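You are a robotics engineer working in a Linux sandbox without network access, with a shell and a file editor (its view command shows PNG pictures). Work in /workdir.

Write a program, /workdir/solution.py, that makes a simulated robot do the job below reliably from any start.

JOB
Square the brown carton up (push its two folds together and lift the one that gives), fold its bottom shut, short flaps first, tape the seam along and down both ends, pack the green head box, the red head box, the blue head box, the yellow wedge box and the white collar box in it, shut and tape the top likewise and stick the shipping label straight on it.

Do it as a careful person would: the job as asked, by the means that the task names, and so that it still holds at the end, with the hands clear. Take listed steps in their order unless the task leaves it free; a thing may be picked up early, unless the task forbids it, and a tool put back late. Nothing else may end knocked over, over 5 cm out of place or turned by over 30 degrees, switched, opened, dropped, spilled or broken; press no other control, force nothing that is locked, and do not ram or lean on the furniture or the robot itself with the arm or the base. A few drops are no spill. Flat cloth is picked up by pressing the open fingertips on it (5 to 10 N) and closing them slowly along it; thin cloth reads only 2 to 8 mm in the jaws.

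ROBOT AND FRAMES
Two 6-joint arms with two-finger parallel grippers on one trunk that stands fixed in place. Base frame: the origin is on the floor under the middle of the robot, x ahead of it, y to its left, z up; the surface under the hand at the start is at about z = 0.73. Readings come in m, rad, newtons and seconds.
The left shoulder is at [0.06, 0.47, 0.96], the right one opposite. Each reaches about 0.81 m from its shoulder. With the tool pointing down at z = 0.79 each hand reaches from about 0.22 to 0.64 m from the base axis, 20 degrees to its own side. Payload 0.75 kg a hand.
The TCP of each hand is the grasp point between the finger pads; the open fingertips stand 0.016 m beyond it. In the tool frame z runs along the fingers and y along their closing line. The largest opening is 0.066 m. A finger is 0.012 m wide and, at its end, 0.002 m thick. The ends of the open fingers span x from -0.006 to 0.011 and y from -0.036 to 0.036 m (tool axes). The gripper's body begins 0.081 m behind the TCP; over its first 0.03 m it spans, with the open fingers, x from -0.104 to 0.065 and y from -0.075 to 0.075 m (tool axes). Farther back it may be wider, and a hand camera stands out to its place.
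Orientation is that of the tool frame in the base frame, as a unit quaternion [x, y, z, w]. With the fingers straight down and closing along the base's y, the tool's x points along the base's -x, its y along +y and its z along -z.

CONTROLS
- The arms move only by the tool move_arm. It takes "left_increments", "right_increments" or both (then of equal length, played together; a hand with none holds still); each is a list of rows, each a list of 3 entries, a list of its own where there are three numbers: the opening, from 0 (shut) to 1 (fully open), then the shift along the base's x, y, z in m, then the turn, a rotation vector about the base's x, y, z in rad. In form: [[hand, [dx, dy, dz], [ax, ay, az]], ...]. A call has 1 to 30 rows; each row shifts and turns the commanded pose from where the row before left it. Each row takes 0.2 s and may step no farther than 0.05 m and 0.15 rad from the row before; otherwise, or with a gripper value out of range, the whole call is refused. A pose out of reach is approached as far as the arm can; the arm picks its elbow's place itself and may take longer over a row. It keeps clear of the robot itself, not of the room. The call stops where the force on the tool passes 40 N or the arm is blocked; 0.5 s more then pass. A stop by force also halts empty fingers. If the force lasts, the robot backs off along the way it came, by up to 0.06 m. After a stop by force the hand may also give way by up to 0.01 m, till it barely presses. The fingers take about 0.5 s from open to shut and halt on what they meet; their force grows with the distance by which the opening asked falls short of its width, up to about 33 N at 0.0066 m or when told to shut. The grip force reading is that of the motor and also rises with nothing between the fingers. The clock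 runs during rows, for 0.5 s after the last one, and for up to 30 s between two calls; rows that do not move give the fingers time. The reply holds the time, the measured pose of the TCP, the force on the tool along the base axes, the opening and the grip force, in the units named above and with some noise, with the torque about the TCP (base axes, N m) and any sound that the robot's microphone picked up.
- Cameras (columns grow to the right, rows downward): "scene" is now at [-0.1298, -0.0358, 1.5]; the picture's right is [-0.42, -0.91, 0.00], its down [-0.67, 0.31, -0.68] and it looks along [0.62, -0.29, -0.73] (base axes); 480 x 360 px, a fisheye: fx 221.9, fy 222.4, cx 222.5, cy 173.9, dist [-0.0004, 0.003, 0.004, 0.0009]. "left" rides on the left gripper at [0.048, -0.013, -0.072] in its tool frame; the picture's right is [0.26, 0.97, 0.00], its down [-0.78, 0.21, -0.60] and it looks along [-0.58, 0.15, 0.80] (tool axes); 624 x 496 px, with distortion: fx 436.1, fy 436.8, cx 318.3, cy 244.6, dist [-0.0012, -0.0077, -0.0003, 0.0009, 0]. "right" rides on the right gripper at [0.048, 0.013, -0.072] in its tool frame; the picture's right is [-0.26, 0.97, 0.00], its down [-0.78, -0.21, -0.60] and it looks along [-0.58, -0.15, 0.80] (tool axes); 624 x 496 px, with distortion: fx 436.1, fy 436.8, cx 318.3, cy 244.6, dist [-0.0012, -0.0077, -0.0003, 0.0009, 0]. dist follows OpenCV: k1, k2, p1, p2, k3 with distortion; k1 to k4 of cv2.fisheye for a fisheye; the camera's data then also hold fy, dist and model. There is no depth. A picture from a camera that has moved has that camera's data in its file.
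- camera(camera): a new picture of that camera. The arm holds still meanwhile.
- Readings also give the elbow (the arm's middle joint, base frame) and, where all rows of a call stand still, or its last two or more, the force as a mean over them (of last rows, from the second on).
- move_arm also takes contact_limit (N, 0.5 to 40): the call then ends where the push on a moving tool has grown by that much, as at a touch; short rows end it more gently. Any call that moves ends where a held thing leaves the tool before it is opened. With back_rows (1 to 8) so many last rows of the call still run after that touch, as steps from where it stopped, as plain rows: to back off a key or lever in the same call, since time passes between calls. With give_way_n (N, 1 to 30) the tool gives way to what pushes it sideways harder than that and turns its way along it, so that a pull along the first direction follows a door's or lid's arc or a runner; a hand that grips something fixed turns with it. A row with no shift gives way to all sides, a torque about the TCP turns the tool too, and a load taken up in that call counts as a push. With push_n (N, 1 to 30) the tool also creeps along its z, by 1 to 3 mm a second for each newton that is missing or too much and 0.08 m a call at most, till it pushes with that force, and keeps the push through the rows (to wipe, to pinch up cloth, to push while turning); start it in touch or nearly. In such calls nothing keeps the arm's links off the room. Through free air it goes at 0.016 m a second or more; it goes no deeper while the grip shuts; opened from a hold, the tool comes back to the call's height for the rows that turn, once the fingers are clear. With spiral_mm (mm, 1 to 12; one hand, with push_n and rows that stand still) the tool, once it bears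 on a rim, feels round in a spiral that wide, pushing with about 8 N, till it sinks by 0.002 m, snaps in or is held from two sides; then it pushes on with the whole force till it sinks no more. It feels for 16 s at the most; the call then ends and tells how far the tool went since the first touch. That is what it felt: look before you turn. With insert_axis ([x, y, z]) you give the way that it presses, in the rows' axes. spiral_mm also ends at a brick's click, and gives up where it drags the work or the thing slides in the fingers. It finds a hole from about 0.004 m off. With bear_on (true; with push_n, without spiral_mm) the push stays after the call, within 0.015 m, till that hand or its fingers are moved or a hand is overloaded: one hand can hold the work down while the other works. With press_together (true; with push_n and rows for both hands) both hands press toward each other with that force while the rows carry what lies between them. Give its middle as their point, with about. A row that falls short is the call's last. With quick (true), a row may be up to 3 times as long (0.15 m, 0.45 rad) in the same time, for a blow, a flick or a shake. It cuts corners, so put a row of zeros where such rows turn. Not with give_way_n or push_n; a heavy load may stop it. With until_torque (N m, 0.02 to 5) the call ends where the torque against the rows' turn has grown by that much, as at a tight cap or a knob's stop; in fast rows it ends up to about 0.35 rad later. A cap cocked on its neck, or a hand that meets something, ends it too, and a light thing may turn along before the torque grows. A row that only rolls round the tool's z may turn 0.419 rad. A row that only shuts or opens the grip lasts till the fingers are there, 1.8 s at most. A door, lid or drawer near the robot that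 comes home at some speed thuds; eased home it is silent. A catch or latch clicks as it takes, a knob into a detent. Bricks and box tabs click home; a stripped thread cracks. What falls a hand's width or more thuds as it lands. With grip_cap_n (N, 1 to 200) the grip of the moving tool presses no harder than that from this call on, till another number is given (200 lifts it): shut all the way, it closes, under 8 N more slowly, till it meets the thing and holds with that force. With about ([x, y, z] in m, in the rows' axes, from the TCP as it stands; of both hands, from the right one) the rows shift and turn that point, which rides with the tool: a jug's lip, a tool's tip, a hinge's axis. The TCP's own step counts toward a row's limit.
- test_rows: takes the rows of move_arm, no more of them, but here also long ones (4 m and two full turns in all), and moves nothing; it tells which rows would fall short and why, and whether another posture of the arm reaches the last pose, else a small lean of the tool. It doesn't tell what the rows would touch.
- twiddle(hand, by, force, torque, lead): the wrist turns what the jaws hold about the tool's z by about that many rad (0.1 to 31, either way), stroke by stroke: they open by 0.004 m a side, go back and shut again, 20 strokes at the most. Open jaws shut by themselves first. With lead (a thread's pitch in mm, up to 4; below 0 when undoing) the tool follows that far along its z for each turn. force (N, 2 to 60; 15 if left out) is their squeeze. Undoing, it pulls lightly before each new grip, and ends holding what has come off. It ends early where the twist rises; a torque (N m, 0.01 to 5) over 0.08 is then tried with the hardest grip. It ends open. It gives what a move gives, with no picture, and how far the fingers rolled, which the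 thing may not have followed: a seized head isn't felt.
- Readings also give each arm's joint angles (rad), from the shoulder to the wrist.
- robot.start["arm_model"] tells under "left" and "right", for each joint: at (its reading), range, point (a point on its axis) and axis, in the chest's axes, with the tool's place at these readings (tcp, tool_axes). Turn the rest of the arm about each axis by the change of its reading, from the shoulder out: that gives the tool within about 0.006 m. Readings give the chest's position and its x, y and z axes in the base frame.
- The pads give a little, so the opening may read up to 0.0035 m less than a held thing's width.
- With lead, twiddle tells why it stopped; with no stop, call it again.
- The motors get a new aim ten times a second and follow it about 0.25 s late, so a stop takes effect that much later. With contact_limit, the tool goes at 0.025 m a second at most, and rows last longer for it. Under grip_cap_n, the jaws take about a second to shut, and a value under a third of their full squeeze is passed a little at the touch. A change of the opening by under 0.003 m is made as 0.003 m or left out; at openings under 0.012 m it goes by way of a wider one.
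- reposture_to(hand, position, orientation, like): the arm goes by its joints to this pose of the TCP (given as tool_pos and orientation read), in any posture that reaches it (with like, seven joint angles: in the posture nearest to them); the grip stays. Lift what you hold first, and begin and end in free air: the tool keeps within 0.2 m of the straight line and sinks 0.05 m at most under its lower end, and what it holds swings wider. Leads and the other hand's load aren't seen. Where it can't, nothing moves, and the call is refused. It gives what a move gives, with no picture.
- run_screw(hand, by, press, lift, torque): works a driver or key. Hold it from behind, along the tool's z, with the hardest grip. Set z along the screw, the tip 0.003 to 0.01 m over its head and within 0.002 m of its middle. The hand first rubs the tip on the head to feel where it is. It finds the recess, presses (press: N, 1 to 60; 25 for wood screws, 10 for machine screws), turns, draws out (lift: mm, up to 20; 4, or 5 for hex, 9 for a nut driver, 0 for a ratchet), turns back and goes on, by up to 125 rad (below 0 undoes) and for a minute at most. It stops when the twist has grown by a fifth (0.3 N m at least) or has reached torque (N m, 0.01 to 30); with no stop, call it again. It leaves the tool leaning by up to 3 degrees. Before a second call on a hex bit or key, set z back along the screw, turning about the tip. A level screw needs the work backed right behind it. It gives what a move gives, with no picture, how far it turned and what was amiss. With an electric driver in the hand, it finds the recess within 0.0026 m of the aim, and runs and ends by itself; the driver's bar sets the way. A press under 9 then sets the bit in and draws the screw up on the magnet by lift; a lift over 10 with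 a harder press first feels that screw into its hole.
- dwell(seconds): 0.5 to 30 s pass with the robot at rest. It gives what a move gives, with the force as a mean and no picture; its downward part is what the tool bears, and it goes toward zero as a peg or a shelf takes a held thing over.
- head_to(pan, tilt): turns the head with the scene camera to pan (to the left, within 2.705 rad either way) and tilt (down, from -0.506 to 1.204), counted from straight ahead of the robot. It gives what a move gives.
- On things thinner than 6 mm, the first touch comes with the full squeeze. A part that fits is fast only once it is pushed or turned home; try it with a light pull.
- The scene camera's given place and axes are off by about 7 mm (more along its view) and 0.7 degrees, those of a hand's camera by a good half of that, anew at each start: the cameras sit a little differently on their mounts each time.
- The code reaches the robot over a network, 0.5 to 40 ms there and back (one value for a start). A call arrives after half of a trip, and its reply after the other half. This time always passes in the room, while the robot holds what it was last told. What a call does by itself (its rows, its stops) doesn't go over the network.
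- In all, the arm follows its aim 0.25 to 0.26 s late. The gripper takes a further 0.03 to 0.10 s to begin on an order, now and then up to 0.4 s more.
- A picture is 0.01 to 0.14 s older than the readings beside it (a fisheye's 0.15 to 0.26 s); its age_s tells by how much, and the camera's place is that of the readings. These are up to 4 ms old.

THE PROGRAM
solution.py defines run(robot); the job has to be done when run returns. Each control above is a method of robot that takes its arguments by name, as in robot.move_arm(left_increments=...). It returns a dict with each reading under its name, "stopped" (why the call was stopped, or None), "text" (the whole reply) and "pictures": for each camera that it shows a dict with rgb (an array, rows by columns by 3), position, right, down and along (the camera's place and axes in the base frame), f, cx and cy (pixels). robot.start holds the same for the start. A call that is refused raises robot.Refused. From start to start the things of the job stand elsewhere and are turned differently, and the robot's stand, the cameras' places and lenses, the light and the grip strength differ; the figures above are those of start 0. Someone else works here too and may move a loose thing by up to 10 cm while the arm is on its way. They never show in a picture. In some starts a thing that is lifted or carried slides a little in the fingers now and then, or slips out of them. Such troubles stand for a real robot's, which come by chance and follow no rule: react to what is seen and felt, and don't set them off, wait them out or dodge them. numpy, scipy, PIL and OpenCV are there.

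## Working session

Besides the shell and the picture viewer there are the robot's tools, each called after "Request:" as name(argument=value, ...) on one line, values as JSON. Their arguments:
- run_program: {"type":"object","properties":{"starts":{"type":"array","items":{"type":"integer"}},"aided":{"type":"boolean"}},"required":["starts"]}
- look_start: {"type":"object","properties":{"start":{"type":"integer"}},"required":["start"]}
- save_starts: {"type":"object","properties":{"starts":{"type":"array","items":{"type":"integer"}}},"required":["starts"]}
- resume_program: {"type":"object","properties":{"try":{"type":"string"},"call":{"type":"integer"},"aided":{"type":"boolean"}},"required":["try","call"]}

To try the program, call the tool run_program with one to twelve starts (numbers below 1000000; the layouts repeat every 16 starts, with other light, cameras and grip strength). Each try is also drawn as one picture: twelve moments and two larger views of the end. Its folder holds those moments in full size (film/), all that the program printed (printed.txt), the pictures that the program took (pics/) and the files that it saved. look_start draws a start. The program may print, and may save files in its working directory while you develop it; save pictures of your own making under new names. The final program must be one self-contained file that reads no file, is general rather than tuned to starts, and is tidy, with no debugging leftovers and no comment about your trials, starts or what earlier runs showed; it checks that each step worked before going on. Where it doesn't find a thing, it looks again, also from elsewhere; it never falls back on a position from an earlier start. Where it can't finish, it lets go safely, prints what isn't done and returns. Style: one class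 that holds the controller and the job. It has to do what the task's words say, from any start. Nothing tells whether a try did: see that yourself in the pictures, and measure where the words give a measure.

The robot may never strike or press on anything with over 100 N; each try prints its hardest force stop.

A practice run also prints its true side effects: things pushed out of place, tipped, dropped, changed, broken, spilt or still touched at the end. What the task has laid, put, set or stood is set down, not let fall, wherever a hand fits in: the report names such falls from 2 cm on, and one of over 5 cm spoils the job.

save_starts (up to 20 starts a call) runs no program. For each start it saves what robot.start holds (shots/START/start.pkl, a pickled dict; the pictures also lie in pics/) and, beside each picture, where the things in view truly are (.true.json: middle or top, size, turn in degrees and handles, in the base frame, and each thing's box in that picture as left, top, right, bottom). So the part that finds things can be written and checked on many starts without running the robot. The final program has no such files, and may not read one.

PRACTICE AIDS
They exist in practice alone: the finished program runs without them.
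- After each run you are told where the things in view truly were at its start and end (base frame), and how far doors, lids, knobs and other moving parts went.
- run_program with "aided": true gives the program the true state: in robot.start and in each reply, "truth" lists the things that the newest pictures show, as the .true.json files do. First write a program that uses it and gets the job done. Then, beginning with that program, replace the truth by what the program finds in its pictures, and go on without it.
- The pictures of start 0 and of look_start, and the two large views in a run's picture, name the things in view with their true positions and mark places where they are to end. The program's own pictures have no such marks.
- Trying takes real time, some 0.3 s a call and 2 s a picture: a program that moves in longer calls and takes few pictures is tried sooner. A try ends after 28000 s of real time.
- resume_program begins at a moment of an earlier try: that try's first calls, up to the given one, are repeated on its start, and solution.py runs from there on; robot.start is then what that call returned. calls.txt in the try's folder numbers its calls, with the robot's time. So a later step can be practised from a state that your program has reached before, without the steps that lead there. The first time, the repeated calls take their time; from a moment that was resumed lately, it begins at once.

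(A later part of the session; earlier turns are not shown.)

View /workdir/tmp/a.png

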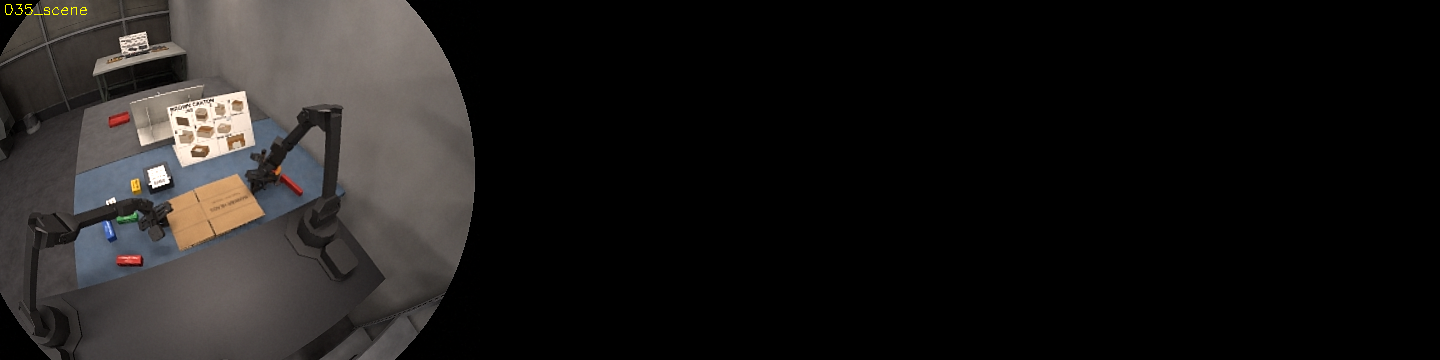

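```bash
cd /workdir; ls; ls dev tmp runs; cat dev/base.py; cat dev/harness.py; cat dev/x.py
```

```text
dev
mont.py
p.sh
pics
runs
shots
solution.py
start0
tmp
tools_view.py
v.sh
dev:
base.py
harness.py
stub.py
vis.py
x.py

runs:
002_start1
003_start0
004_start0
005_start0
006_start0
006_start12
007_start0
008_start0
009_start0
010_start0

tmp:
a.png
b.png
cal.pkl
fing.pkl
right0.png
right1.png
scene0.png
scene1.png
scene2.png
scene3.png
t.py
t2.py
import numpy as np, cv2
from scipy.spatial.transform import Rotation as Rot

HANDS=('left','right')
UP=np.array([0.,0.,1.])
def unit(v):
    v=np.asarray(v,float); return v/np.linalg.norm(v)
def rot(axis,deg): return Rot.from_rotvec(unit(axis)*np.radians(deg)).as_matrix()
def rx(d): return rot([1,0,0],d)
def ry(d): return rot([0,1,0],d)
def rz(d): return rot([0,0,1],d)
def rotvec(R): return Rot.from_matrix(R).as_rotvec()
def expm(v): return Rot.from_rotvec(v).as_matrix()
def pose(p=(0,0,0),R=None):
    T=np.eye(4); T[:3,3]=p
    if R is not None: T[:3,:3]=R
    return T
def inv(T): return pose(-T[:3,:3].T@T[:3,3],T[:3,:3].T)
def apply(T,p): return np.asarray(p,float)@T[:3,:3].T+T[:3,3]
def blend(A,B,s): return pose(A[:3,3]+s*(B[:3,3]-A[:3,3]),expm(s*rotvec(B[:3,:3]@A[:3,:3].T))@A[:3,:3])
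def aim(heading,tilt=0,roll=0):
    """tool orientation: straight down, leaned by tilt so that the fingers point toward heading, rolled about its z"""
    return rz(heading)@ry(180-tilt)@rz(roll)
SH={'left':np.array([.06,.47,.96]),'right':np.array([.06,-.47,.96])}
SG={'left':-1,'right':1}
L1,L2,L3,A0=.3059,.3,.1997,.1957
LIM=np.array([[-3.054,3.054],[-1.815,1.2217],[.035,3.106],[-3.054,3.054],[-1.8326,2.199],[-3.054,3.054]])
def fk(h,q,full=False):
    s=SG[h]; d=np.degrees(q)
    R1=rz(s*d[0]); e=SH[h]+R1@ry(d[1]+np.degrees(A0))@[0,0,L1]
    R3=R1@ry(d[1]+d[2]); w=e+R3@[0,0,L2]
    R5=R3@rz(s*d[3])@ry(d[4]); R=R5@rz(s*d[5])
    T=pose(w+R[:,2]*L3,R)
    if full: return T,np.array([SH[h],SH[h],e,e,w,w]),np.array([s*UP,R1[:,1],R1[:,1],s*R3[:,2],R5[:,1],s*R[:,2]])
    return T
def ik(h,T,near=None,flip=None):
    s=SG[h]; w=T[:3,3]-T[:3,2]*L3-SH[h]
    psi=np.arctan2(w[1],w[0]); r=np.hypot(w[0],w[1]); D=np.hypot(r,w[2])
    if D>L1+L2-1e-4: return None
    a=np.arctan2(r,w[2]); t2=a-np.arccos((L1*L1+D*D-L2*L2)/(2*L1*D)); t3=a+np.arccos((L2*L2+D*D-L1*L1)/(2*L2*D))
    M=(rz(np.degrees(psi))@ry(np.degrees(t3))).T@T[:3,:3]
    out=[]
    for f in ((1,-1) if flip is None else (flip,)):
        q5=f*np.arccos(np.clip(M[2,2],-1,1)); q4=np.arctan2(f*M[1,2],f*M[0,2]); q6=np.arctan2(f*M[2,1],-f*M[2,0])
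        q=np.array([s*psi,t2-A0,t3-t2+A0,s*q4,q5,s*q6])
        if near is not None:
            for i in (3,5): q[i]+=2*np.pi*np.round((near[i]-q[i])/(2*np.pi))
        out.append(q)
    if near is None: return min(out,key=lambda q:abs(q[3]))
    return min(out,key=lambda q:np.abs(q-near).sum())
def margin(q):
    return -1 if q is None else float(np.min(np.minimum(q-LIM[:,0],LIM[:,1]-q)))

def cam_pose(pic): return pose(pic['position'],np.column_stack([pic['right'],pic['down'],pic['along']]))
def project(pic,P,T=None):
    T=cam_pose(pic) if T is None else T
    c=apply(inv(T),np.atleast_2d(P)); d=pic['dist']
    if pic['model']=='fisheye':
        r=np.hypot(c[:,0],c[:,1])+1e-12; t=np.arctan2(r,c[:,2]); k=t*(1+d[0]*t**2+d[1]*t**4+d[2]*t**6+d[3]*t**8)/r
        x,y=c[:,0]*k,c[:,1]*k
    else:
        z=np.maximum(c[:,2],1e-3); u,v=c[:,0]/z,c[:,1]/z; r2=np.minimum(u*u+v*v,2.); k=1+d[0]*r2+d[1]*r2**2+d[4]*r2**3
        x=u*k+2*d[2]*u*v+d[3]*(r2+2*u*u); y=v*k+d[2]*(r2+2*v*v)+2*d[3]*u*v
    return np.column_stack([pic['cx']+pic['f']*x,pic['cy']+pic['fy']*y])
def rays(pic,px,T=None):
    T=cam_pose(pic) if T is None else T
    K=np.array([[pic['f'],0,pic['cx']],[0,pic['fy'],pic['cy']],[0,0,1]]); px=np.asarray(px,float).reshape(-1,1,2)
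    D=np.asarray(pic['dist'],float)
    n=(cv2.fisheye.undistortPoints(px,K,D) if pic['model']=='fisheye' else cv2.undistortPoints(px,K,D)).reshape(-1,2)
    v=np.column_stack([n,np.ones(len(n))]); v/=np.linalg.norm(v,axis=1)[:,None]
    return v@T[:3,:3].T
def on_level(pic,px,z,T=None):
    T=cam_pose(pic) if T is None else T
    v=rays(pic,px,T); return T[:3,3]+v*((z-T[2,3])/v[:,2])[:,None]

FLEX=np.array([0,.0002,.0005,.006,.005,0])
def sag(h,q):
    T,pts,ax=fk(h,q,True); e,w=pts[2],pts[4]
    ms=[(0.8,SH[h]+(e-SH[h])*.7,1),(0.7,(e+w)/2,2),(1.0,w+T[:3,2]*.085-T[:3,0]*.008,5)]
    return FLEX*np.array([sum(np.cross(p-pts[j],[0,0,-9.81*m])@ax[j] for m,p,l in ms if l>=j) for j in range(6)])
class Base:
    def __init__(s,robot):
        s.robot=robot; s.now=robot.start
        s.off={h:np.zeros(6) for h in HANDS}; s.mount={h:np.zeros(6) for h in HANDS+('scene',)}
        s.sent={h:s.read(h) for h in HANDS}; s.goal={h:s.tool(h) for h in HANDS}; s.grip={h:1. for h in HANDS}; s.trim={h:np.zeros(6) for h in HANDS}
    def read(s,h): return pose(s.now[h+'_tool_pos'],Rot.from_quat(s.now[h+'_orientation']).as_matrix())
    def joints(s,h): return np.delete(np.array(s.now[h+'_joint angles']),2)
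    def error(s,h,q): return fk(h,q+s.off[h]+sag(h,q))@inv(fk(h,q))
    def tool(s,h): return s.error(h,s.joints(h))@s.read(h)
    def force(s,h): return np.array(s.now[h+'_wrist_force'])
    def width(s,h): return s.now[h+'_width']
    def look(s,c):
        p=s.robot.camera(camera=c)['pictures'][c]; T=cam_pose(p)
        if c!='scene': T=s.error(c,s.joints(c))@T
        p['T']=T@pose(s.mount[c][:3],expm(s.mount[c][3:])); return p
    def move(s,left=None,right=None,speed=.2,turn=.6,grips=None,wait=0,keep=False,**kw):
        """paths: a pose or a list of poses per hand (same count)"""
        paths={h:([p] if isinstance(p,np.ndarray) else list(p)) for h,p in (('left',left),('right',right)) if p is not None}
        if not keep:
            for h in paths: s.trim[h]=np.zeros(6)
        s.grip.update(grips or {})
        for h in grips or {}:
            if h not in paths: paths[h]=[s.goal[h]]*max([len(p) for p in paths.values()]+[1])
        paths={h:[s.goal[h]]+p for h,p in paths.items()}
        n=len(next(iter(paths.values())))
        cost=[max(max(np.linalg.norm(p[i+1][:3,3]-p[i][:3,3])/(speed*.2),np.linalg.norm(rotvec(p[i+1][:3,:3]@p[i][:3,:3].T))/(turn*.2),1e-6) for p in paths.values()) for i in range(n-1)]
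        cum=np.r_[0,np.cumsum(cost)]; m=int(np.ceil(cum[-1]))
        us=np.interp(np.linspace(0,cum[-1],m+1)[1:],cum,np.arange(n))
        steps={h:[blend(p[min(int(u),n-2)],p[min(int(u),n-2)+1],u-min(int(u),n-2)) for u in us]+[p[-1]]*wait for h,p in paths.items()}
        for k in range(0,m+wait,30):
            rows={}
            for h,st in steps.items():
                prev=s.sent[h]; r=[]; q=s.joints(h)
                for G in st[k:k+30]:
                    q2=ik(h,G,q); q=q if q2 is None else q2
                    T=inv(s.error(h,q))@G; T=pose(T[:3,3]+s.trim[h][:3],expm(s.trim[h][3:])@T[:3,:3])
                    d=T[:3,3]-prev[:3,3]; a=rotvec(T[:3,:3]@prev[:3,:3].T)
                    d*=min(1,.0499/(np.linalg.norm(d)+1e-9)); a*=min(1,.149/(np.linalg.norm(a)+1e-9))
                    r.append([s.grip[h],d.tolist(),a.tolist()]); prev=pose(prev[:3,3]+d,expm(a)@prev[:3,:3])
                rows[h+'_increments']=r; s.sent[h]=prev; s.goal[h]=G
            s.now=s.robot.move_arm(**rows,**kw)
            if s.now['stopped']:
                for h in steps: s.sent[h]=s.read(h); s.goal[h]=s.tool(h); s.trim[h]=np.zeros(6)
                return s.now['stopped']
    def miss(s,h):
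        T=s.tool(h); G=s.goal[h]; return np.r_[G[:3,3]-T[:3,3],rotvec(G[:3,:3]@T[:3,:3].T)]
    def settle(s,*hands,tol=.002,n=3):
        for k in range(n):
            hs=[h for h in hands if np.linalg.norm(s.miss(h)[:3])>tol]
            if not hs: return
            for h in hs: s.trim[h]=s.trim[h]+s.miss(h)*.8
            s.move(**{h:s.goal[h] for h in hs},keep=True)
import pickle, os, time, glob, json, numpy as np
np.set_printoptions(precision=4,suppress=True,linewidth=160)
class Rec:
    """wraps the robot: logs every call with the job's state, for study and for resuming"""
    def __init__(s,robot,n0=0):
        s.r=robot; s.start=robot.start; s.Refused=robot.Refused; s.n=n0; s.job=None; s.truth=robot.start.get('truth'); s.f=open('log.pkl','wb'); s.t0=time.time()
    def __getattr__(s,name):
        fn=getattr(s.r,name)
        def call(**kw):
            r=fn(**kw); s.n+=1
            if 'truth' in r: s.truth=r['truth']
            pickle.dump((s.n,name,kw,r),s.f); s.f.flush()
            if r.get('stopped'): print(f'   [{s.n}] stopped:',r['stopped'])
            for l in r['text'].split('\n'):
                if ('sound' in l or 'short' in l or 'heard' in l or 'note' in l) and name!='test_rows': print(f'   [{s.n}]',l.replace('out of reach, approached as far as the arm can','SHORT').replace('(1 is at the shoulder)','')[:160])
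            return r
        return call
    def mark(s,job,name=''):
        d={k:v for k,v in job.__dict__.items() if k not in('robot',)}
        pickle.dump(d,open(f'state_{s.n}.pkl','wb')); print(f'== mark {name} call {s.n} t={job.now.get("time_s")} real={time.time()-s.t0:.0f}')
    def T(s): return {t['name']:t for t in s.truth or []}
    def carton(s):
        T=s.T(); o=[]
        if 'brown carton' in T:
            t=T['brown carton']; o.append('fw('+' '.join(f'{x*1000:.0f}' for x in t['centre'])+f") y{t['yaw']:.0f} t{t['tilt']}")
        elif 'brown carton inside' in T: t=T['brown carton inside']; o.append(f"in{t['top']} yaw{t['yaw']}")
        for n,t in sorted(T.items()):
            if n.startswith('brown carton') and 'now' in t and abs(t['now'])>=1.5 and 'right wall' not in n and 'back wall' not in n: o.append(''.join(w[0] for w in n.split()[2:4])+f":{t['now']:.0f}")
        return ' '.join(o)
def restore(job,run,n):
    p=glob.glob(f'/workdir/runs/{run}*/state_{n}.pkl')[0]
    job.__dict__.update(pickle.load(open(p,'rb'))); job.robot.n=n
def load(run):
    p=glob.glob(f'/workdir/runs/{run}*/log.pkl')[0]; f=open(p,'rb'); o=[]
    while True:
        try: o.append(pickle.load(f))
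        except EOFError: return o
def cal0(J):
    J.off['right']=np.radians([.5,-.4,.3,-1.7,-.2,-3.8]); J.off['left']=np.radians([0,-.1,.2,-.1,-.2,-.2])
    J.mount['right']=np.r_[.0005,.0027,.005,np.radians([-.49,.1,-.1])]; J.mount['left']=np.r_[.0023,-.001,-.0063,np.radians([-.66,-.07,-.17])]
    for h in J.goal: J.goal[h]=J.tool(h)
def reporter(R,J,hands=('left','right')):
    def rep(tag=''):
        f=lambda v,k=1000:' '.join(f'{x*k:.0f}' for x in v)
        print(R.n,tag,*[f"{h[0].upper()}({f(J.tool(h)[:3,3])}) e({f(-J.miss(h)[:3])}) F({f(J.force(h),1)}) w{J.width(h)*1000:.0f}" for h in hands],'|',R.carton())
    return rep
def tip(p,R,off=(.0035,0,.017)): 
    import base; return base.pose(np.asarray(p,float)-R@np.array(off),R)
from base import *
from harness import *
def run(robot):
    R=Rec(robot); J=Base(R); restore(J,'009',19); rep=reporter(R,J)
    def wall(): return R.T()['brown carton left wall']
    def sh(T,d): return pose(T[:3,3]+d,T[:3,:3])
    J.look('scene')
    for k in range(1,9):
        J.move(left=sh(J.goal['left'],[-.002,-.001,0]),right=sh(J.goal['right'],[-.002,.003,.002]),speed=.03,keep=True); rep(wall()['now'])
        if wall()['now']>8: break
    J.look('scene'); R.mark(J)
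    if wall()['now']<8: return
    J.move(left=J.tool('left'),right=sh(J.tool('right'),[0,.003,0]),wait=2); rep()
    w=wall(); a0=w['now']; arc=lambda a:np.array([0,-np.cos(np.radians(a)),np.sin(np.radians(a))])
    T0=J.tool('right')
    for a in range(int(a0)+8,100,8):
        J.move(right=sh(T0,(.15-.0001*a)*arc(a)-.15*arc(a0)+[0,.004,0]),speed=.05); rep()
    J.look('scene'); J.look('left'); R.mark(J)
    J.move(right=sh(J.goal['right'],[0,-.08,0]),speed=.03,wait=2); rep(); R.dwell(seconds=3); rep(); J.look('scene')
```

```bash
cd /workdir; cat dev/vis.py; cat p.sh v.sh; cat dev/stub.py; ls start0 start0/pics
```

```text
from base import *
from scipy.ndimage import map_coordinates
LEN,WID,HGT,FLAP,THK=.22,.15,.096,.076,.003
FLAPS=[w+e for e in 'bt' for w in 'frbl']
def carton(shear=90.,flaps=None):
    """slabs (name, pose, half sizes) in the carton's frame: x toward the left wall, y toward the back wall, z toward the top; origin in the middle"""
    a=np.radians(shear); d=np.array([-np.cos(a),np.sin(a),0])*WID; x=np.array([LEN,0,0])
    fr=-(x+d)/2; ring=[fr+x,fr,fr+d,fr+d+x]
    out=[]
    for k,w in enumerate('frbl'):
        A,B=ring[k],ring[(k+1)%4]; t=unit(B-A); n=np.cross(UP,t); L=np.linalg.norm(B-A)
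        Tw=pose((A+B)/2+n*THK/2,np.column_stack([t,n,UP])); h=HGT/2-(.004 if k%2 else 0)
        out.append((w,Tw,np.array([L/2,THK/2,h])))
        for e,s in (('b',-1),('t',1)):
            ang=(flaps or {}).get(w+e,0.)
            out.append((w+e,Tw@pose([0,0,s*h],rx(s*ang))@pose([0,0,s*FLAP/2]),np.array([L/2-.003,THK/2,FLAP/2])))
    return out
def lying(x,y,yaw,shear,table=.73):
    """pose of a carton lying on its front wall, whose middle is at x, y; yaw is the heading of its top"""
    R=rz(yaw)@np.array([[0,0,1],[1,0,0],[0,1,0.]]); a=np.radians(shear)
    return pose(np.array([x,y,table+THK+.0003])+R@[-np.cos(a)*WID/2,np.sin(a)*WID/2,0],R)
def placed(T,slabs): return [(n,T@S,h) for n,S,h in slabs]
def cast(o,v,slabs):
    """first hit of rays: distance, slab, face normal"""
    best=np.full(len(v),np.inf); idx=np.full(len(v),-1); nrm=np.zeros((len(v),3))
    for k,(_,T,h) in enumerate(slabs):
        R=T[:3,:3]; p=(o-T[:3,3])@R; d=v@R; d=np.where(np.abs(d)<1e-9,1e-9,d)
        a=(-h*np.sign(d)-p)/d; b=(h*np.sign(d)-p)/d; t=a.max(1); m=(t<=b.min(1))&(t>0)&(t<best)
        ax=a.argmax(1)[m]; best[m]=t[m]; idx[m]=k; nrm[m]=-R.T[ax]*np.sign(d[m,ax])[:,None]
    return best,idx,nrm
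def edge_samples(slabs,step):
    K,P,D=[],[],[]
    for k,(_,T,h) in enumerate(slabs):
        for ax in range(3):
            n=int(2*h[ax]/step)
            if n<1: continue
            for s1 in (-1,1):
                for s2 in (-1,1):
                    p=np.zeros((n,3)); p[:,ax]=((np.arange(n)+.5)/n*2-1)*h[ax]; p[:,(ax+1)%3]=s1*h[(ax+1)%3]; p[:,(ax+2)%3]=s2*h[(ax+2)%3]
                    K+= [k]*n; P.append(p); D.append(np.tile(np.eye(3)[ax],(n,1)))
    return np.array(K),np.vstack(P),np.vstack(D)
def world(slabs,K,P):
    T=np.array([s[1] for s in slabs])[K]; return np.einsum('nij,nj->ni',T[:,:3,:3],P)+T[:,:3,3]
def draw(pic,slabs,T=None,scale=1,im=None,col=(0,255,0)):
    T=cam_pose(pic) if T is None else T
    if im is None:
        im=pic['rgb'][:,:,::-1]; im=cv2.resize(np.clip(im*min(2.2,max(1,235/np.percentile(im,99))),0,255).astype(np.uint8),None,fx=scale,fy=scale,interpolation=cv2.INTER_CUBIC)
    K,P,D=edge_samples(slabs,.003); W=world(slabs,K,P); v=W-T[:3,3]; r=np.linalg.norm(v,axis=1)
    ok=(cast(T[:3,3],v/r[:,None],slabs)[0]>r-.001)&(v@T[:3,2]>.01)
    for u in (project(pic,W[ok],T)+.5)*scale-.5:
        if 0<=u[0]<im.shape[1]-1 and 0<=u[1]<im.shape[0]-1: im[int(round(u[1])),int(round(u[0]))]=col
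    return im
def chroma(pic):
    f=cv2.GaussianBlur(pic['rgb'].astype(np.float32),(0,0),.7)+6
    return np.log(f[...,0]/f[...,2]),np.log(f[...,1]/np.sqrt(f[...,0]*f[...,2])),f.sum(2)/3-6
def outline(pic,T,slabs,step,blind=None):
    """samples on the silhouette: slab, local point, pixel, outward normal"""
    K,P,D=edge_samples(slabs,step); W=world(slabs,K,P); o=T[:3,3]
    u=project(pic,W,T); t=project(pic,world(slabs,K,P+D*.001),T)-u; n=t[:,::-1]*[1,-1]/(np.linalg.norm(t,axis=1)[:,None]+1e-9)
    H,Wd=pic['rgb'].shape[:2]
    m=(u[:,0]>3)&(u[:,0]<Wd-4)&(u[:,1]>3)&(u[:,1]<H-4)&((W-o)@T[:3,2]>.02)
    K,P,u,n=K[m],P[m],u[m],n[m]
    if not len(K): return K,P,u,n
    hit=[cast(o,rays(pic,u+n*s,T),slabs)[1]>=0 for s in (.3,-.3,3,-3)]
    m=(hit[0]!=hit[1])&(hit[2]==hit[0])&(hit[3]==hit[1]); n=np.where(hit[0][:,None],-n,n)
    return K[m],P[m],u[m],n[m]
def seek(prob,blind,u,n,R):
    s=np.arange(-R-3,R+3.01,.5); X=u[:,None]+n[:,None]*s[None,:,None]
    pr=map_coordinates(prob,[X[...,1],X[...,0]],order=1,mode='nearest'); b=map_coordinates(blind,[X[...,1],X[...,0]],order=0,cval=1,mode='constant')>0
    c=np.cumsum(np.pad(pr,((0,0),(1,0))),1); cb=np.cumsum(np.pad(b,((0,0),(1,0))),1); w=6
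    i=np.arange(w,len(s)-w)
    g=((c[:,i]-c[:,i-w])-(c[:,i+w+1]-c[:,i+1]))/w; g[cb[:,i+w+1]-cb[:,i-w]>0]=0
    j=(g*(1-.3*np.abs(s[i])/R)).argmax(1); r=np.arange(len(u)); ok=g[r,j]>.45
    k=i[j]; hi,lo=pr[r,k-w],pr[r,k+w]
    off=s[k-w]-.25+((c[r,k+w+1]-c[r,k-w])-lo*(2*w+1))/np.maximum(hi-lo,.2)*.5
    return off,ok
def nudge(T,x): return T@pose(x[:3],expm(x[3:6]))
def fit(views,model,x0,sigma,radii=(40,25,14,8,5,3),step=.006):
    """views: (pic, prob, blind); model(x) -> camera poses, slabs"""
    x=np.array(x0,float); sigma=np.asarray(sigma,float)
    for R in radii:
        Ts,S=model(x); obs=[]
        for (pic,prob,blind),T in zip(views,Ts):
            K,P,u,n=outline(pic,T,S,step); off,ok=seek(prob,blind,u,n,R)
            obs.append((K[ok],P[ok],(u+n*off[:,None])[ok],n[ok]))
        def res(x):
            Ts,S=model(x)
            return np.concatenate([((project(v[0],world(S,K,P),T)-u)*n).sum(1) for v,T,(K,P,u,n) in zip(views,Ts,obs)])
        for it in range(3):
            r=res(x); Jm=np.column_stack([(res(x+np.eye(len(x))[i]*sigma[i]*1e-3)-r)/1e-3 for i in range(len(x))])
            c=max(R/3,1.); w=1/(1+(r/c)**2)**2/(c*2)**2
            A=Jm.T@(Jm*w[:,None])+np.eye(len(x)); x=x-sigma*np.linalg.solve(A,Jm.T@(w*r)+(x-x0)/sigma)
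    r=res(x); return x,r,np.linalg.inv(A)*np.outer(sigma,sigma)
#!/bin/bash
R=$(ls -d /workdir/runs/${RUN}* | tail -1); echo $R $(date +%T); grep -v '^\.\.\.\.\.' $R/printed.txt | grep -v 'changed by as much as was asked' | cut -c1-${W:-220}
#!/bin/bash
# v.sh cols scale [first [count]] : montage of the newest run's pictures
R=$(ls -d /workdir/runs/${RUN}* | tail -1); F=($(ls $R/pics/*.png | grep -v '/000_' | grep -E "${ONLY:-.}"))
python3 /workdir/mont.py /workdir/tmp/a.png $1 $2 rot ${F[@]:${3:-0}:${4:-99}}
import sys; sys.dont_write_bytecode=True; sys.path.insert(0,'/workdir/dev')
def run(robot):
    import shutil; shutil.copy('/workdir/dev/x.py','x.py')
    import x
    try: x.run(robot)
    finally: print('.'*1300)
start0:
pics

start0/pics:
000_left.json
000_left.png
000_right.json
000_right.png
000_scene.json
000_scene.png
```

View /workdir/start0/pics/000_scene.png

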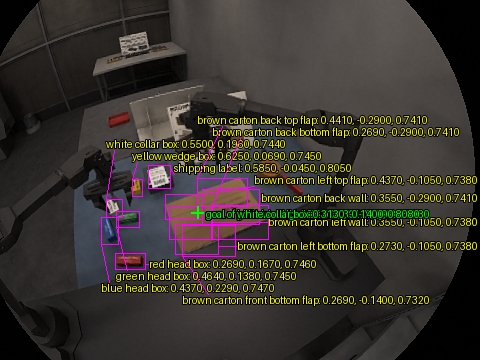

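```bash
cd /workdir; RUN=009 ./p.sh; RUN=010 ./p.sh; cat runs/009_start0/x.py; ls runs/010_start0 runs/010_start0/film; cat shots/0/pics/000_scene.true.json | head -c 6000
```

```text
/workdir/runs/009_start0 09:48:21
variant 25 25 0 0.003 [ 0.355 -0.03   0.73 ] [ 0.355 -0.4    0.73 ]
{'left': np.float64(0.7274818299862412), 'right': np.float64(0.7301134577176347)}
11 2.0 L(355 -20 742) e(3 5 2) F(-4 8 3) w0 R(360 -407 748) e(2 -5 -1) F(2 -4 -2) w0 | fw(355 -139 732) y-90 t0 lw:2
12 2.0 L(355 -20 742) e(3 7 1) F(-4 10 4) w0 R(363 -407 749) e(4 -10 -1) F(2 -6 -3) w0 | fw(357 -139 732) y-89 t0 lw:2
13 2.0 L(357 -21 742) e(5 8 2) F(-5 13 6) w0 R(364 -407 749) e(6 -15 -1) F(1 -8 -3) w0 | fw(358 -139 732) y-89 t0 lw:2
14 2.0 L(359 -20 742) e(7 11 1) F(-5 14 7) w0 R(366 -406 750) e(7 -19 -1) F(2 -12 -2) w0 | fw(360 -138 732) y-89 t0 lw:2
15 2.0 L(363 -19 742) e(11 14 2) F(-5 18 9) w0 R(367 -405 750) e(8 -23 -1) F(1 -15 -2) w0 | fw(363 -137 732) y-90 t0 lw:2
16 2.0 L(365 -18 743) e(13 16 2) F(-7 21 10) w0 R(368 -404 750) e(10 -27 -2) F(3 -19 -3) w0 | fw(365 -136 732) y-90 t0 lw:2
17 2.0 L(369 -18 743) e(17 19 2) F(-7 22 13) w0 R(369 -403 750) e(11 -31 -2) F(2 -21 -2) w0 | fw(368 -135 732) y-90 t0 lw:2
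18 2.5 L(369 -18 743) e(18 21 2) F(-9 27 16) w0 R(370 -403 749) e(12 -36 -3) F(0 -24 -1) w0 | fw(369 -135 732) y-90 t0 fb:0 lw:2
== mark  call 19 t=20.7 real=29
variant 25 8 0 0.003 [ 0.355 -0.019  0.73 ] [ 0.355 -0.389  0.73 ]
{'left': np.float64(0.7327326686174942), 'right': np.float64(0.729623055785113)}
31 2.0 L(356 -8 747) e(4 6 1) F(-3 9 3) w0 R(356 -391 750) e(-3 -4 -0) F(-1 -6 0) w0 | fw(356 -125 734) y-90 t1 ft:0 lw:2 rw:2
32 2.0 L(357 -8 747) e(5 8 1) F(-4 13 5) w0 R(356 -390 750) e(-2 -9 -0) F(-2 -9 1) w0 | fw(357 -125 734) y-90 t1 ft:0 lw:2 rw:2
33 2.0 L(358 -8 746) e(7 10 -0) F(-5 14 6) w0 R(356 -390 750) e(-2 -14 -1) F(-4 -11 3) w0 | fw(358 -125 733) y-90 t1 ft:0 lw:2 rw:2
34 2.0 L(359 -7 746) e(8 13 -0) F(-5 15 4) w0 R(356 -390 751) e(-2 -18 -1) F(-3 -14 3) w0 | fw(358 -125 733) y-90 t1 ft:0 lw:2 rw:2
35 2.0 L(361 -7 745) e(10 15 -1) F(-5 17 6) w0 R(357 -389 751) e(-1 -23 -1) F(-4 -18 5) w0 | fw(360 -124 733) y-91 t1 ft:0 lw:2 rw:2
36 2.0 L(364 -5 744) e(12 19 -2) F(-5 19 7) w0 R(359 -387 752) e(0 -26 -1) F(-5 -20 7) w0 | fw(362 -123 732) y-91 t0 ft:0 lw:2 rw:2
37 2.0 L(366 -4 743) e(15 22 -3) F(-6 22 8) w0 R(359 -386 752) e(1 -30 -1) F(-5 -23 8) w0 | fw(364 -121 732) y-91 t0 ft:0 lw:2 rw:2
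38 2.2 L(370 -2 743) e(19 25 -3) F(-7 26 10) w0 R(362 -385 753) e(3 -33 -0) F(-3 -24 0) w0 | fw(368 -119 732) y-91 t0 ft:0 lw:2 rw:2
== mark  call 39 t=38.3 real=64
variant 45 45 0 0.009 [ 0.352 -0.008  0.73 ] [ 0.352 -0.378  0.73 ]
   [43] left hand out of reach, approached as far as the arm can: row 4 (row 4: joint 6 at its end (1 is at the shoulder); short by 0.005 m and 0.052 rad)
   [44] left hand out of reach, approached as far as the arm can: row 1 (row 1: joint 6 at its end (1 is at the shoulder); short by 0.011 m and 0.14 rad)
   [45] left hand out of reach, approached as far as the arm can: row 1 (row 1: joint 6 at its end (1 is at the shoulder); short by 0.009 m and 0.14 rad)
   [46] left hand out of reach, approached as far as the arm can: row 4 (row 4: joint 6 at its end (1 is at the shoulder); short by 0.005 m and 0.017 rad)
{'left': np.float64(0.7439350462989693), 'right': np.float64(0.7302839561680792)}
   [48] left hand out of reach, approached as far as the arm can: row 1 (row 1: joint 6 at its end (1 is at the shoulder); short by 0.004 m and 0.087 rad)
51 2.0 L(350 -0 759) e(2 -2 5) F(-3 4 0) w0 R(357 -386 752) e(1 -1 0) F(2 -1 -3) w0 | fw(350 -119 743) y-90 t4 fb:0 ft:0 lw:2
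52 2.0 L(350 -2 759) e(1 -2 5) F(-3 5 2) w0 R(356 -381 752) e(0 -1 0) F(2 -2 -4) w0 | fw(350 -121 743) y-90 t4 fb:0 ft:0 lw:2
53 2.0 L(350 -4 759) e(2 -2 5) F(-3 4 1) w0 R(356 -376 753) e(1 -1 -0) F(2 -0 -3) w0 | fw(350 -124 743) y-90 t4 fb:0 ft:0 lw:2
54 2.0 L(350 -6 759) e(2 -2 5) F(-3 3 2) w0 R(356 -370 753) e(0 -0 -0) F(3 -1 -3) w0 | fw(350 -125 743) y-90 t4 fb:0 ft:0 lw:2
55 2.0 L(350 -8 760) e(2 -2 6) F(-3 5 1) w0 R(356 -365 754) e(0 -0 0) F(3 -1 -3) w0 | fw(350 -127 743) y-90 t4 fb:0 ft:0 lw:2
56 2.0 L(351 -10 760) e(2 -2 6) F(-2 4 1) w0 R(356 -361 754) e(1 -1 -0) F(2 -1 -3) w0 | fw(351 -129 743) y-90 t4 fb:0 ft:0 lw:2
57 2.0 L(350 -11 760) e(2 -1 6) F(-2 4 1) w0 R(356 -356 755) e(0 -1 1) F(2 -1 -4) w0 | fw(350 -131 743) y-90 t4 fb:0 ft:0 lw:2
58 2.0 L(350 -14 759) e(2 -2 5) F(-3 3 1) w0 R(356 -352 755) e(0 -2 -0) F(2 0 -2) w0 | fw(350 -133 743) y-90 t4 fb:0 ft:0 lw:2
== mark  call 59 t=55.3 real=98
variant 45 45 0.003 0.011 [ 0.3438 -0.003   0.73  ] [ 0.3401 -0.373   0.73  ]
   [63] left hand out of reach, approached as far as the arm can: row 2 (row 2: joint 6 at its end (1 is at the shoulder); short by 0.008 m and 0.0 rad)
   [64] left hand out of reach, approached as far as the arm can: row 1 (row 1: joint 6 at its end (1 is at the shoulder); short by 0.017 m and 0.14 rad)
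   [65] left hand out of reach, approached as far as the arm can: row 1 (row 1: joint 6 at its end (1 is at the shoulder); short by 0.016 m and 0.14 rad)
   [66] left hand out of reach, approached as far as the arm can: row 5 (row 5: joint 6 at its end (1 is at the shoulder); short by 0.005 m and 0.017 rad)
{'left': np.float64(0.7391727639960929), 'right': np.float64(0.7301126658828202)}
71 2.0 L(350 -17 810) e(10 -24 56) F(-4 6 1) w0 R(343 -381 754) e(-1 -1 0) F(2 -2 -2) w0 | fw(348 -130 777) y-90 t11 fb:0 ft:0 lw:2
72 2.0 L(350 -18 810) e(10 -23 56) F(-3 6 -0) w0 R(343 -376 755) e(-0 -0 1) F(0 -2 -2) w0 | fw(349 -131 777) y-90 t11 fb:0 ft:0 lw:2
73 2.0 L(352 -19 809) e(12 -22 54) F(-2 9 0) w0 R(344 -372 755) e(1 -2 1) F(3 -3 -1) w0 | fw(350 -132 776) y-91 t11 fb:0 ft:0 lw:2
74 2.0 L(353 -19 808) e(13 -20 54) F(-3 8 -1) w0 R(345 -367 756) e(1 -2 1) F(2 -3 -0) w0 | fw(351 -133 776) y-91 t11 fb:0 ft:0 lw:2
75 2.0 L(354 -21 808) e(14 -20 54) F(-4 10 1) w0 R(346 -364 757) e(2 -4 2) F(2 -3 2) w0 | fw(352 -134 775) y-91 t11 fb:0 ft:0 lw:2
76 2.0 L(354 -21 807) e(14 -18 53) F(-4 11 2) w0 R(346 -359 758) e(3 -4 2) F(2 -5 2) w0 | fw(352 -134 775) y-91 t11 fb:0 ft:0 lw:2
77 2.0 L(355 -22 807) e(15 -17 52) F(-4 11 1) w0 R(347 -354 759) e(3 -4 2) F(2 -5 2) w0 | fw(353 -135 775) y-91 t11 fb:0 ft:0 lw:2
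78 2.0 L(356 -22 805) e(16 -15 50) F(-4 12 0) w0 R(347 -350 760) e(3 -5 3) F(1 -6 3) w0 | fw(353 -135 773) y-91 t10 fb:0 ft:0 lw:2
== mark  call 79 t=72.8 real=138
variant 45 45 0.003 0.007 [ 0.3415 -0.012   0.73  ] [ 0.3341 -0.382   0.73  ]
   [86] left hand out of reach, approached as far as the arm can: row 1 (row 1: joint 6 at its end (1 is at the shoulder); short by 0.005 m and 0.14 rad)
{'left': np.float64(0.7397160062884514), 'right': np.float64(0.7304410127638751)}
   [88] heard: thud
91 2.0 L(347 -30 833) e(9 -28 79) F(-3 6 -0) w0 R(338 -390 750) e(0 -1 -0) F(3 -2 -2) w0 | fw(341 -117 732) y-90 t0 bb:0 bt:0 fb:0 ft:0 lb:0 lt:0 lw:2
92 2.0 L(348 -31 832) e(10 -27 78) F(-2 5 -0) w0 R(339 -385 751) e(1 -1 1) F(2 -1 -3) w0 | fw(340 -111 732) y-90 t0 bb:0 bt:0 fb:0 ft:0 lb:0 lt:0 lw:2
93 2.0 L(347 -32 832) e(9 -26 77) F(-1 4 1) w0 R(339 -381 752) e(1 -2 1) F(2 -0 -2) w0 | fw(340 -107 732) y-90 t0 bb:0 bt:0 fb:0 ft:0 lb:0 lt:0 lw:2
94 2.0 L(347 -33 832) e(9 -25 77) F(-2 2 1) w0 R(339 -376 752) e(1 -2 0) F(2 -2 -3) w0 | fw(340 -102 732) y-90 t0 bb:0 bt:0 fb:0 ft:0 lb:0 lt:0 lw:2
95 2.0 L(346 -33 832) e(9 -23 77) F(-1 2 1) w0 R(338 -371 753) e(0 -2 1) F(2 -2 -3) w0 | fw(340 -97 732) y-90 t0 bb:0 bt:0 fb:0 ft:0 lb:0 lt:0 lw:2
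96 2.0 L(346 -34 832) e(8 -22 77) F(1 1 1) w0 R(339 -366 752) e(1 -2 -0) F(2 -1 -4) w0 | fw(340 -92 732) y-90 t0 bb:0 bt:0 fb:0 ft:0 lb:0 lt:0 lw:2
97 2.0 L(345 -34 825) e(7 -20 70) F(1 -2 -1) w0 R(339 -361 752) e(1 -2 -1) F(2 -2 -3) w0 | fw(340 -87 732) y-90 t0 bb:0 bt:0 fb:0 ft:0 lb:0 lt:0 lw:2
98 2.0 L(345 -34 827) e(7 -18 73) F(-2 2 0) w0 R(339 -356 753) e(1 -2 -1) F(1 -1 -4) w0 | fw(340 -83 732) y-90 t0 bb:0 bt:0 fb:0 ft:0 lb:0 lt:0 lw:2
== mark  call 99 t=89.7 real=170
/workdir/runs/010_start0 09:48:21
21 3.4 L(370 -18 743) e(20 22 2) F(-8 26 14) w0 R(373 -403 752) e(16 -39 -3) F(3 -26 -2) w0 | fw(370 -135 732) y-90 t0 lw:3
22 4.0 L(370 -18 743) e(23 23 2) F(-6 24 16) w0 R(373 -403 754) e(18 -42 -3) F(3 -27 -1) w0 | fw(370 -135 732) y-90 t0 lw:4
23 5.1 L(370 -18 743) e(25 24 2) F(-4 24 16) w0 R(373 -403 757) e(20 -44 -2) F(3 -30 -0) w0 | fw(370 -135 732) y-90 t0 lw:5
   [24] stopped: stopped in row 1 (right hand): the arm was blocked; the commanded pose is now the measured one
24 5.6 L(370 -17 743) e(-0 -0 -0) F(-1 1 2) w0 R(373 -403 759) e(-0 -0 -0) F(-1 -1 1) w0 | fw(371 -135 732) y-90 t0 lw:6
25 5.4 L(370 -17 743) e(2 1 -0) F(2 -1 2) w0 R(373 -403 759) e(2 -3 -2) F(3 -3 -3) w0 | fw(371 -135 732) y-90 t0 lw:5
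26 5.3 L(370 -18 743) e(4 2 -0) F(2 -0 2) w0 R(370 -403 758) e(2 -6 -4) F(3 -4 0) w0 | fw(371 -135 732) y-90 t0 lw:5
27 5.3 L(370 -18 743) e(6 3 -0) F(2 0 2) w0 R(370 -403 761) e(4 -9 -3) F(4 -4 -4) w0 | fw(370 -135 733) y-90 t0 lw:5
28 5.3 L(370 -18 743) e(8 4 -0) F(2 2 4) w0 R(370 -403 764) e(5 -12 -3) F(4 -7 -3) w0 | fw(370 -135 733) y-90 t1 lw:5
== mark  call 29 t=27.5 real=18
from base import *
from harness import *
def run(robot):
    R=Rec(robot); J=Base(R); cal0(J); rep=reporter(R,J)
    def wall(): return R.T()['brown carton left wall']
    J.move(left=tip([.355,.02,.84],aim(-90,25,45)),right=tip([.355,-.44,.84],aim(90,25,45)),grips={'left':0,'right':0})
    for tl,tr,hl,hr in ((25,25,0,.003),(25,8,0,.003),(45,45,0,.009),(45,45,.003,.011),(45,45,.003,.007)):
        RL=aim(-90,tl,90); RR=aim(90,tr,90)
        J.look('scene'); c=np.array(wall()['centre']); u=np.cross(UP,-np.array(wall()['axis'])); fl=c+u*.075; fr=c-u*.295; fl[2]=fr[2]=.73
        print('variant',tl,tr,hl,hr,fl,fr)
        J.move(left=tip(fl+u*.012+UP*.012,RL),right=tip(fr-u*.012+UP*.012,RR),speed=.1); J.settle('left','right',n=2)
        z={}
        for h in HANDS:
            J.move(**{h:pose(J.goal[h][:3,3]-UP*.03,J.goal[h][:3,:3])},speed=.02,contact_limit=4,keep=True); z[h]=apply(J.tool(h),[.0035,0,.017])[2]
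        print(z); fl[2]=z['left']+hl-.002*(hl==0); fr[2]=z['right']+hr
        J.move(left=tip(fl+u*.005,RL),right=tip(fr-u*.005,RR),speed=.03); J.settle('right',n=2,tol=.001)
        for k in range(1,9):
            J.move(left=tip(fl-u*.002*k,RL),right=tip(fr+u*.005*k+UP*.0005*k,RR),speed=.03,keep=True); rep(wall()['now'])
            if wall()['now']>5 or abs(J.force('right')[1])>26: break
        J.look('right'); R.mark(J)
        if wall()['now']>5: break
        J.move(left=tip(fl+u*.01,RL),right=tip(fr-u*.015,RR),speed=.05)
        J.move(left=tip(fl+u*.01+UP*.03,RL),right=tip(fr-u*.015+UP*.03,RR),speed=.1)
runs/010_start0:
calls.txt
film
film.png
log.pkl
pics
printed.txt
solution.py
state_29.pkl
x.py

runs/010_start0/film:
00_0s.png
01_5s.png
02_5s.png
03_10s.png
04_16s.png
05_21s.png
06_21s.png
07_21s.png
08_27s.png
09_27s.png
10_27s.png
11_27s.png
{"time_s": 0.0, "things": [{"name": "brown carton", "centre": [0.355, -0.14, 0.732], "size": [0.22, 0.096, 0.004], "yaw": -90.0, "tilt": 0, "foot_top_z": [0.73, 0.733]}, {"name": "green head box", "centre": [0.464, 0.138, 0.745], "size": [0.092, 0.03, 0.03], "yaw": -101.0, "tilt": 0, "foot_top_z": [0.73, 0.76], "box": [116, 211, 139, 227]}, {"name": "brown carton inside", "top": [0.313, -0.14, 0.808], "size": [0.208, 0.138], "yaw": -90.0}, {"name": "red head box", "centre": [0.269, 0.167, 0.746], "size": [0.098, 0.033, 0.033], "yaw": -108.0, "tilt": 0, "foot_top_z": [0.73, 0.763], "box": [115, 253, 145, 269]}, {"name": "blue head box", "centre": [0.437, 0.229, 0.747], "size": [0.104, 0.035, 0.035], "yaw": -171.0, "tilt": 0, "foot_top_z": [0.73, 0.765], "box": [101, 217, 118, 244]}, {"name": "yellow wedge box", "centre": [0.625, 0.069, 0.745], "size": [0.07, 0.04, 0.03], "yaw": 177.0, "tilt": 0, "foot_top_z": [0.73, 0.76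], "box": [132, 179, 142, 196]}, {"name": "white collar box", "centre": [0.55, 0.196, 0.744], "size": [0.08, 0.045, 0.028], "yaw": 10.0, "tilt": 0, "foot_top_z": [0.73, 0.758], "box": [106, 199, 122, 217]}, {"name": "shipping label", "centre": [0.585, -0.045, 0.805], "size": [0.076, 0.114, 0.0], "yaw": -90.0, "tilt": 0, "foot_top_z": [0.804, 0.806], "box": [148, 165, 170, 188]}, {"name": "brown carton left wall", "centre": [0.355, -0.105, 0.738], "moves": "turns", "axis": [-1.0, 0.0, 0.0], "pivot": [0.355, -0.18, 0.739], "now": 2.0, "shut_open": [90.0, 0.0], "box": [169, 206, 211, 239]}, {"name": "brown carton left bottom flap", "centre": [0.273, -0.105, 0.738], "handles": [[0.243, -0.129, 0.739]], "moves": "turns", "axis": [0.0, -1.0, 0.03], "pivot": [0.311, -0.105, 0.738], "now": 0.0, "shut_open": [90.0, 0.0], "box": [175, 224, 218, 254]}, {"name": "brown carton front bottom flap", "centre": [0.269, -0.14, 0.732], "handles": [[0.239, -0.104, 0.732]], "moves": "turns", "axis": [0.0, 1.0, 0.0], "pivot": [0.307, -0.14, 0.732], "now": 0.0, "shut_open": [90.0, 0.0], "box": [182, 225, 235, 256]}, {"name": "brown carton left top flap", "centre": [0.437, -0.105, 0.738], "handles": [[0.467, -0.105, 0.738]], "moves": "turns", "axis": [0.0, 1.0, -0.03], "pivot": [0.399, -0.105, 0.738], "now": 0.0, "shut_open": [90.0, 0.0], "box": [165, 194, 202, 219]}, {"name": "brown carton back bottom flap", "centre": [0.269, -0.29, 0.741], "handles": [[0.239, -0.326, 0.741]], "moves": "turns", "axis": [0.0, -1.0, 0.0], "pivot": [0.307, -0.29, 0.741], "now": 0.0, "shut_open": [90.0, 0.0], "box": [212, 205, 268, 239]}, {"name": "brown carton back wall", "centre": [0.355, -0.29, 0.741], "moves": "turns", "axis": [-1.0, 0.0, 0.0], "pivot": [0.355, -0.4, 0.739], "now": 178.0, "shut_open": [90.0, 0.0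], "box": [202, 189, 259, 224]}, {"name": "brown carton front top flap", "centre": [0.441, -0.14, 0.732], "handles": [[0.471, -0.14, 0.732]], "moves": "turns", "axis": [0.0, -1.0, 0.0], "pivot": [0.403, -0.14, 0.732], "now": 0.0, "shut_open": [90.0, 0.0]}, {"name": "brown carton back top flap", "centre": [0.441, -0.29, 0.741], "handles": [[0.471, -0.29, 0.741]], "moves": "turns", "axis": [0.0, 1.0, 0.0], "pivot": [0.403, -0.29, 0.741], "now": 0.0, "shut_open": [90.0, 0.0], "box": [197, 178, 247, 206]}]}
```

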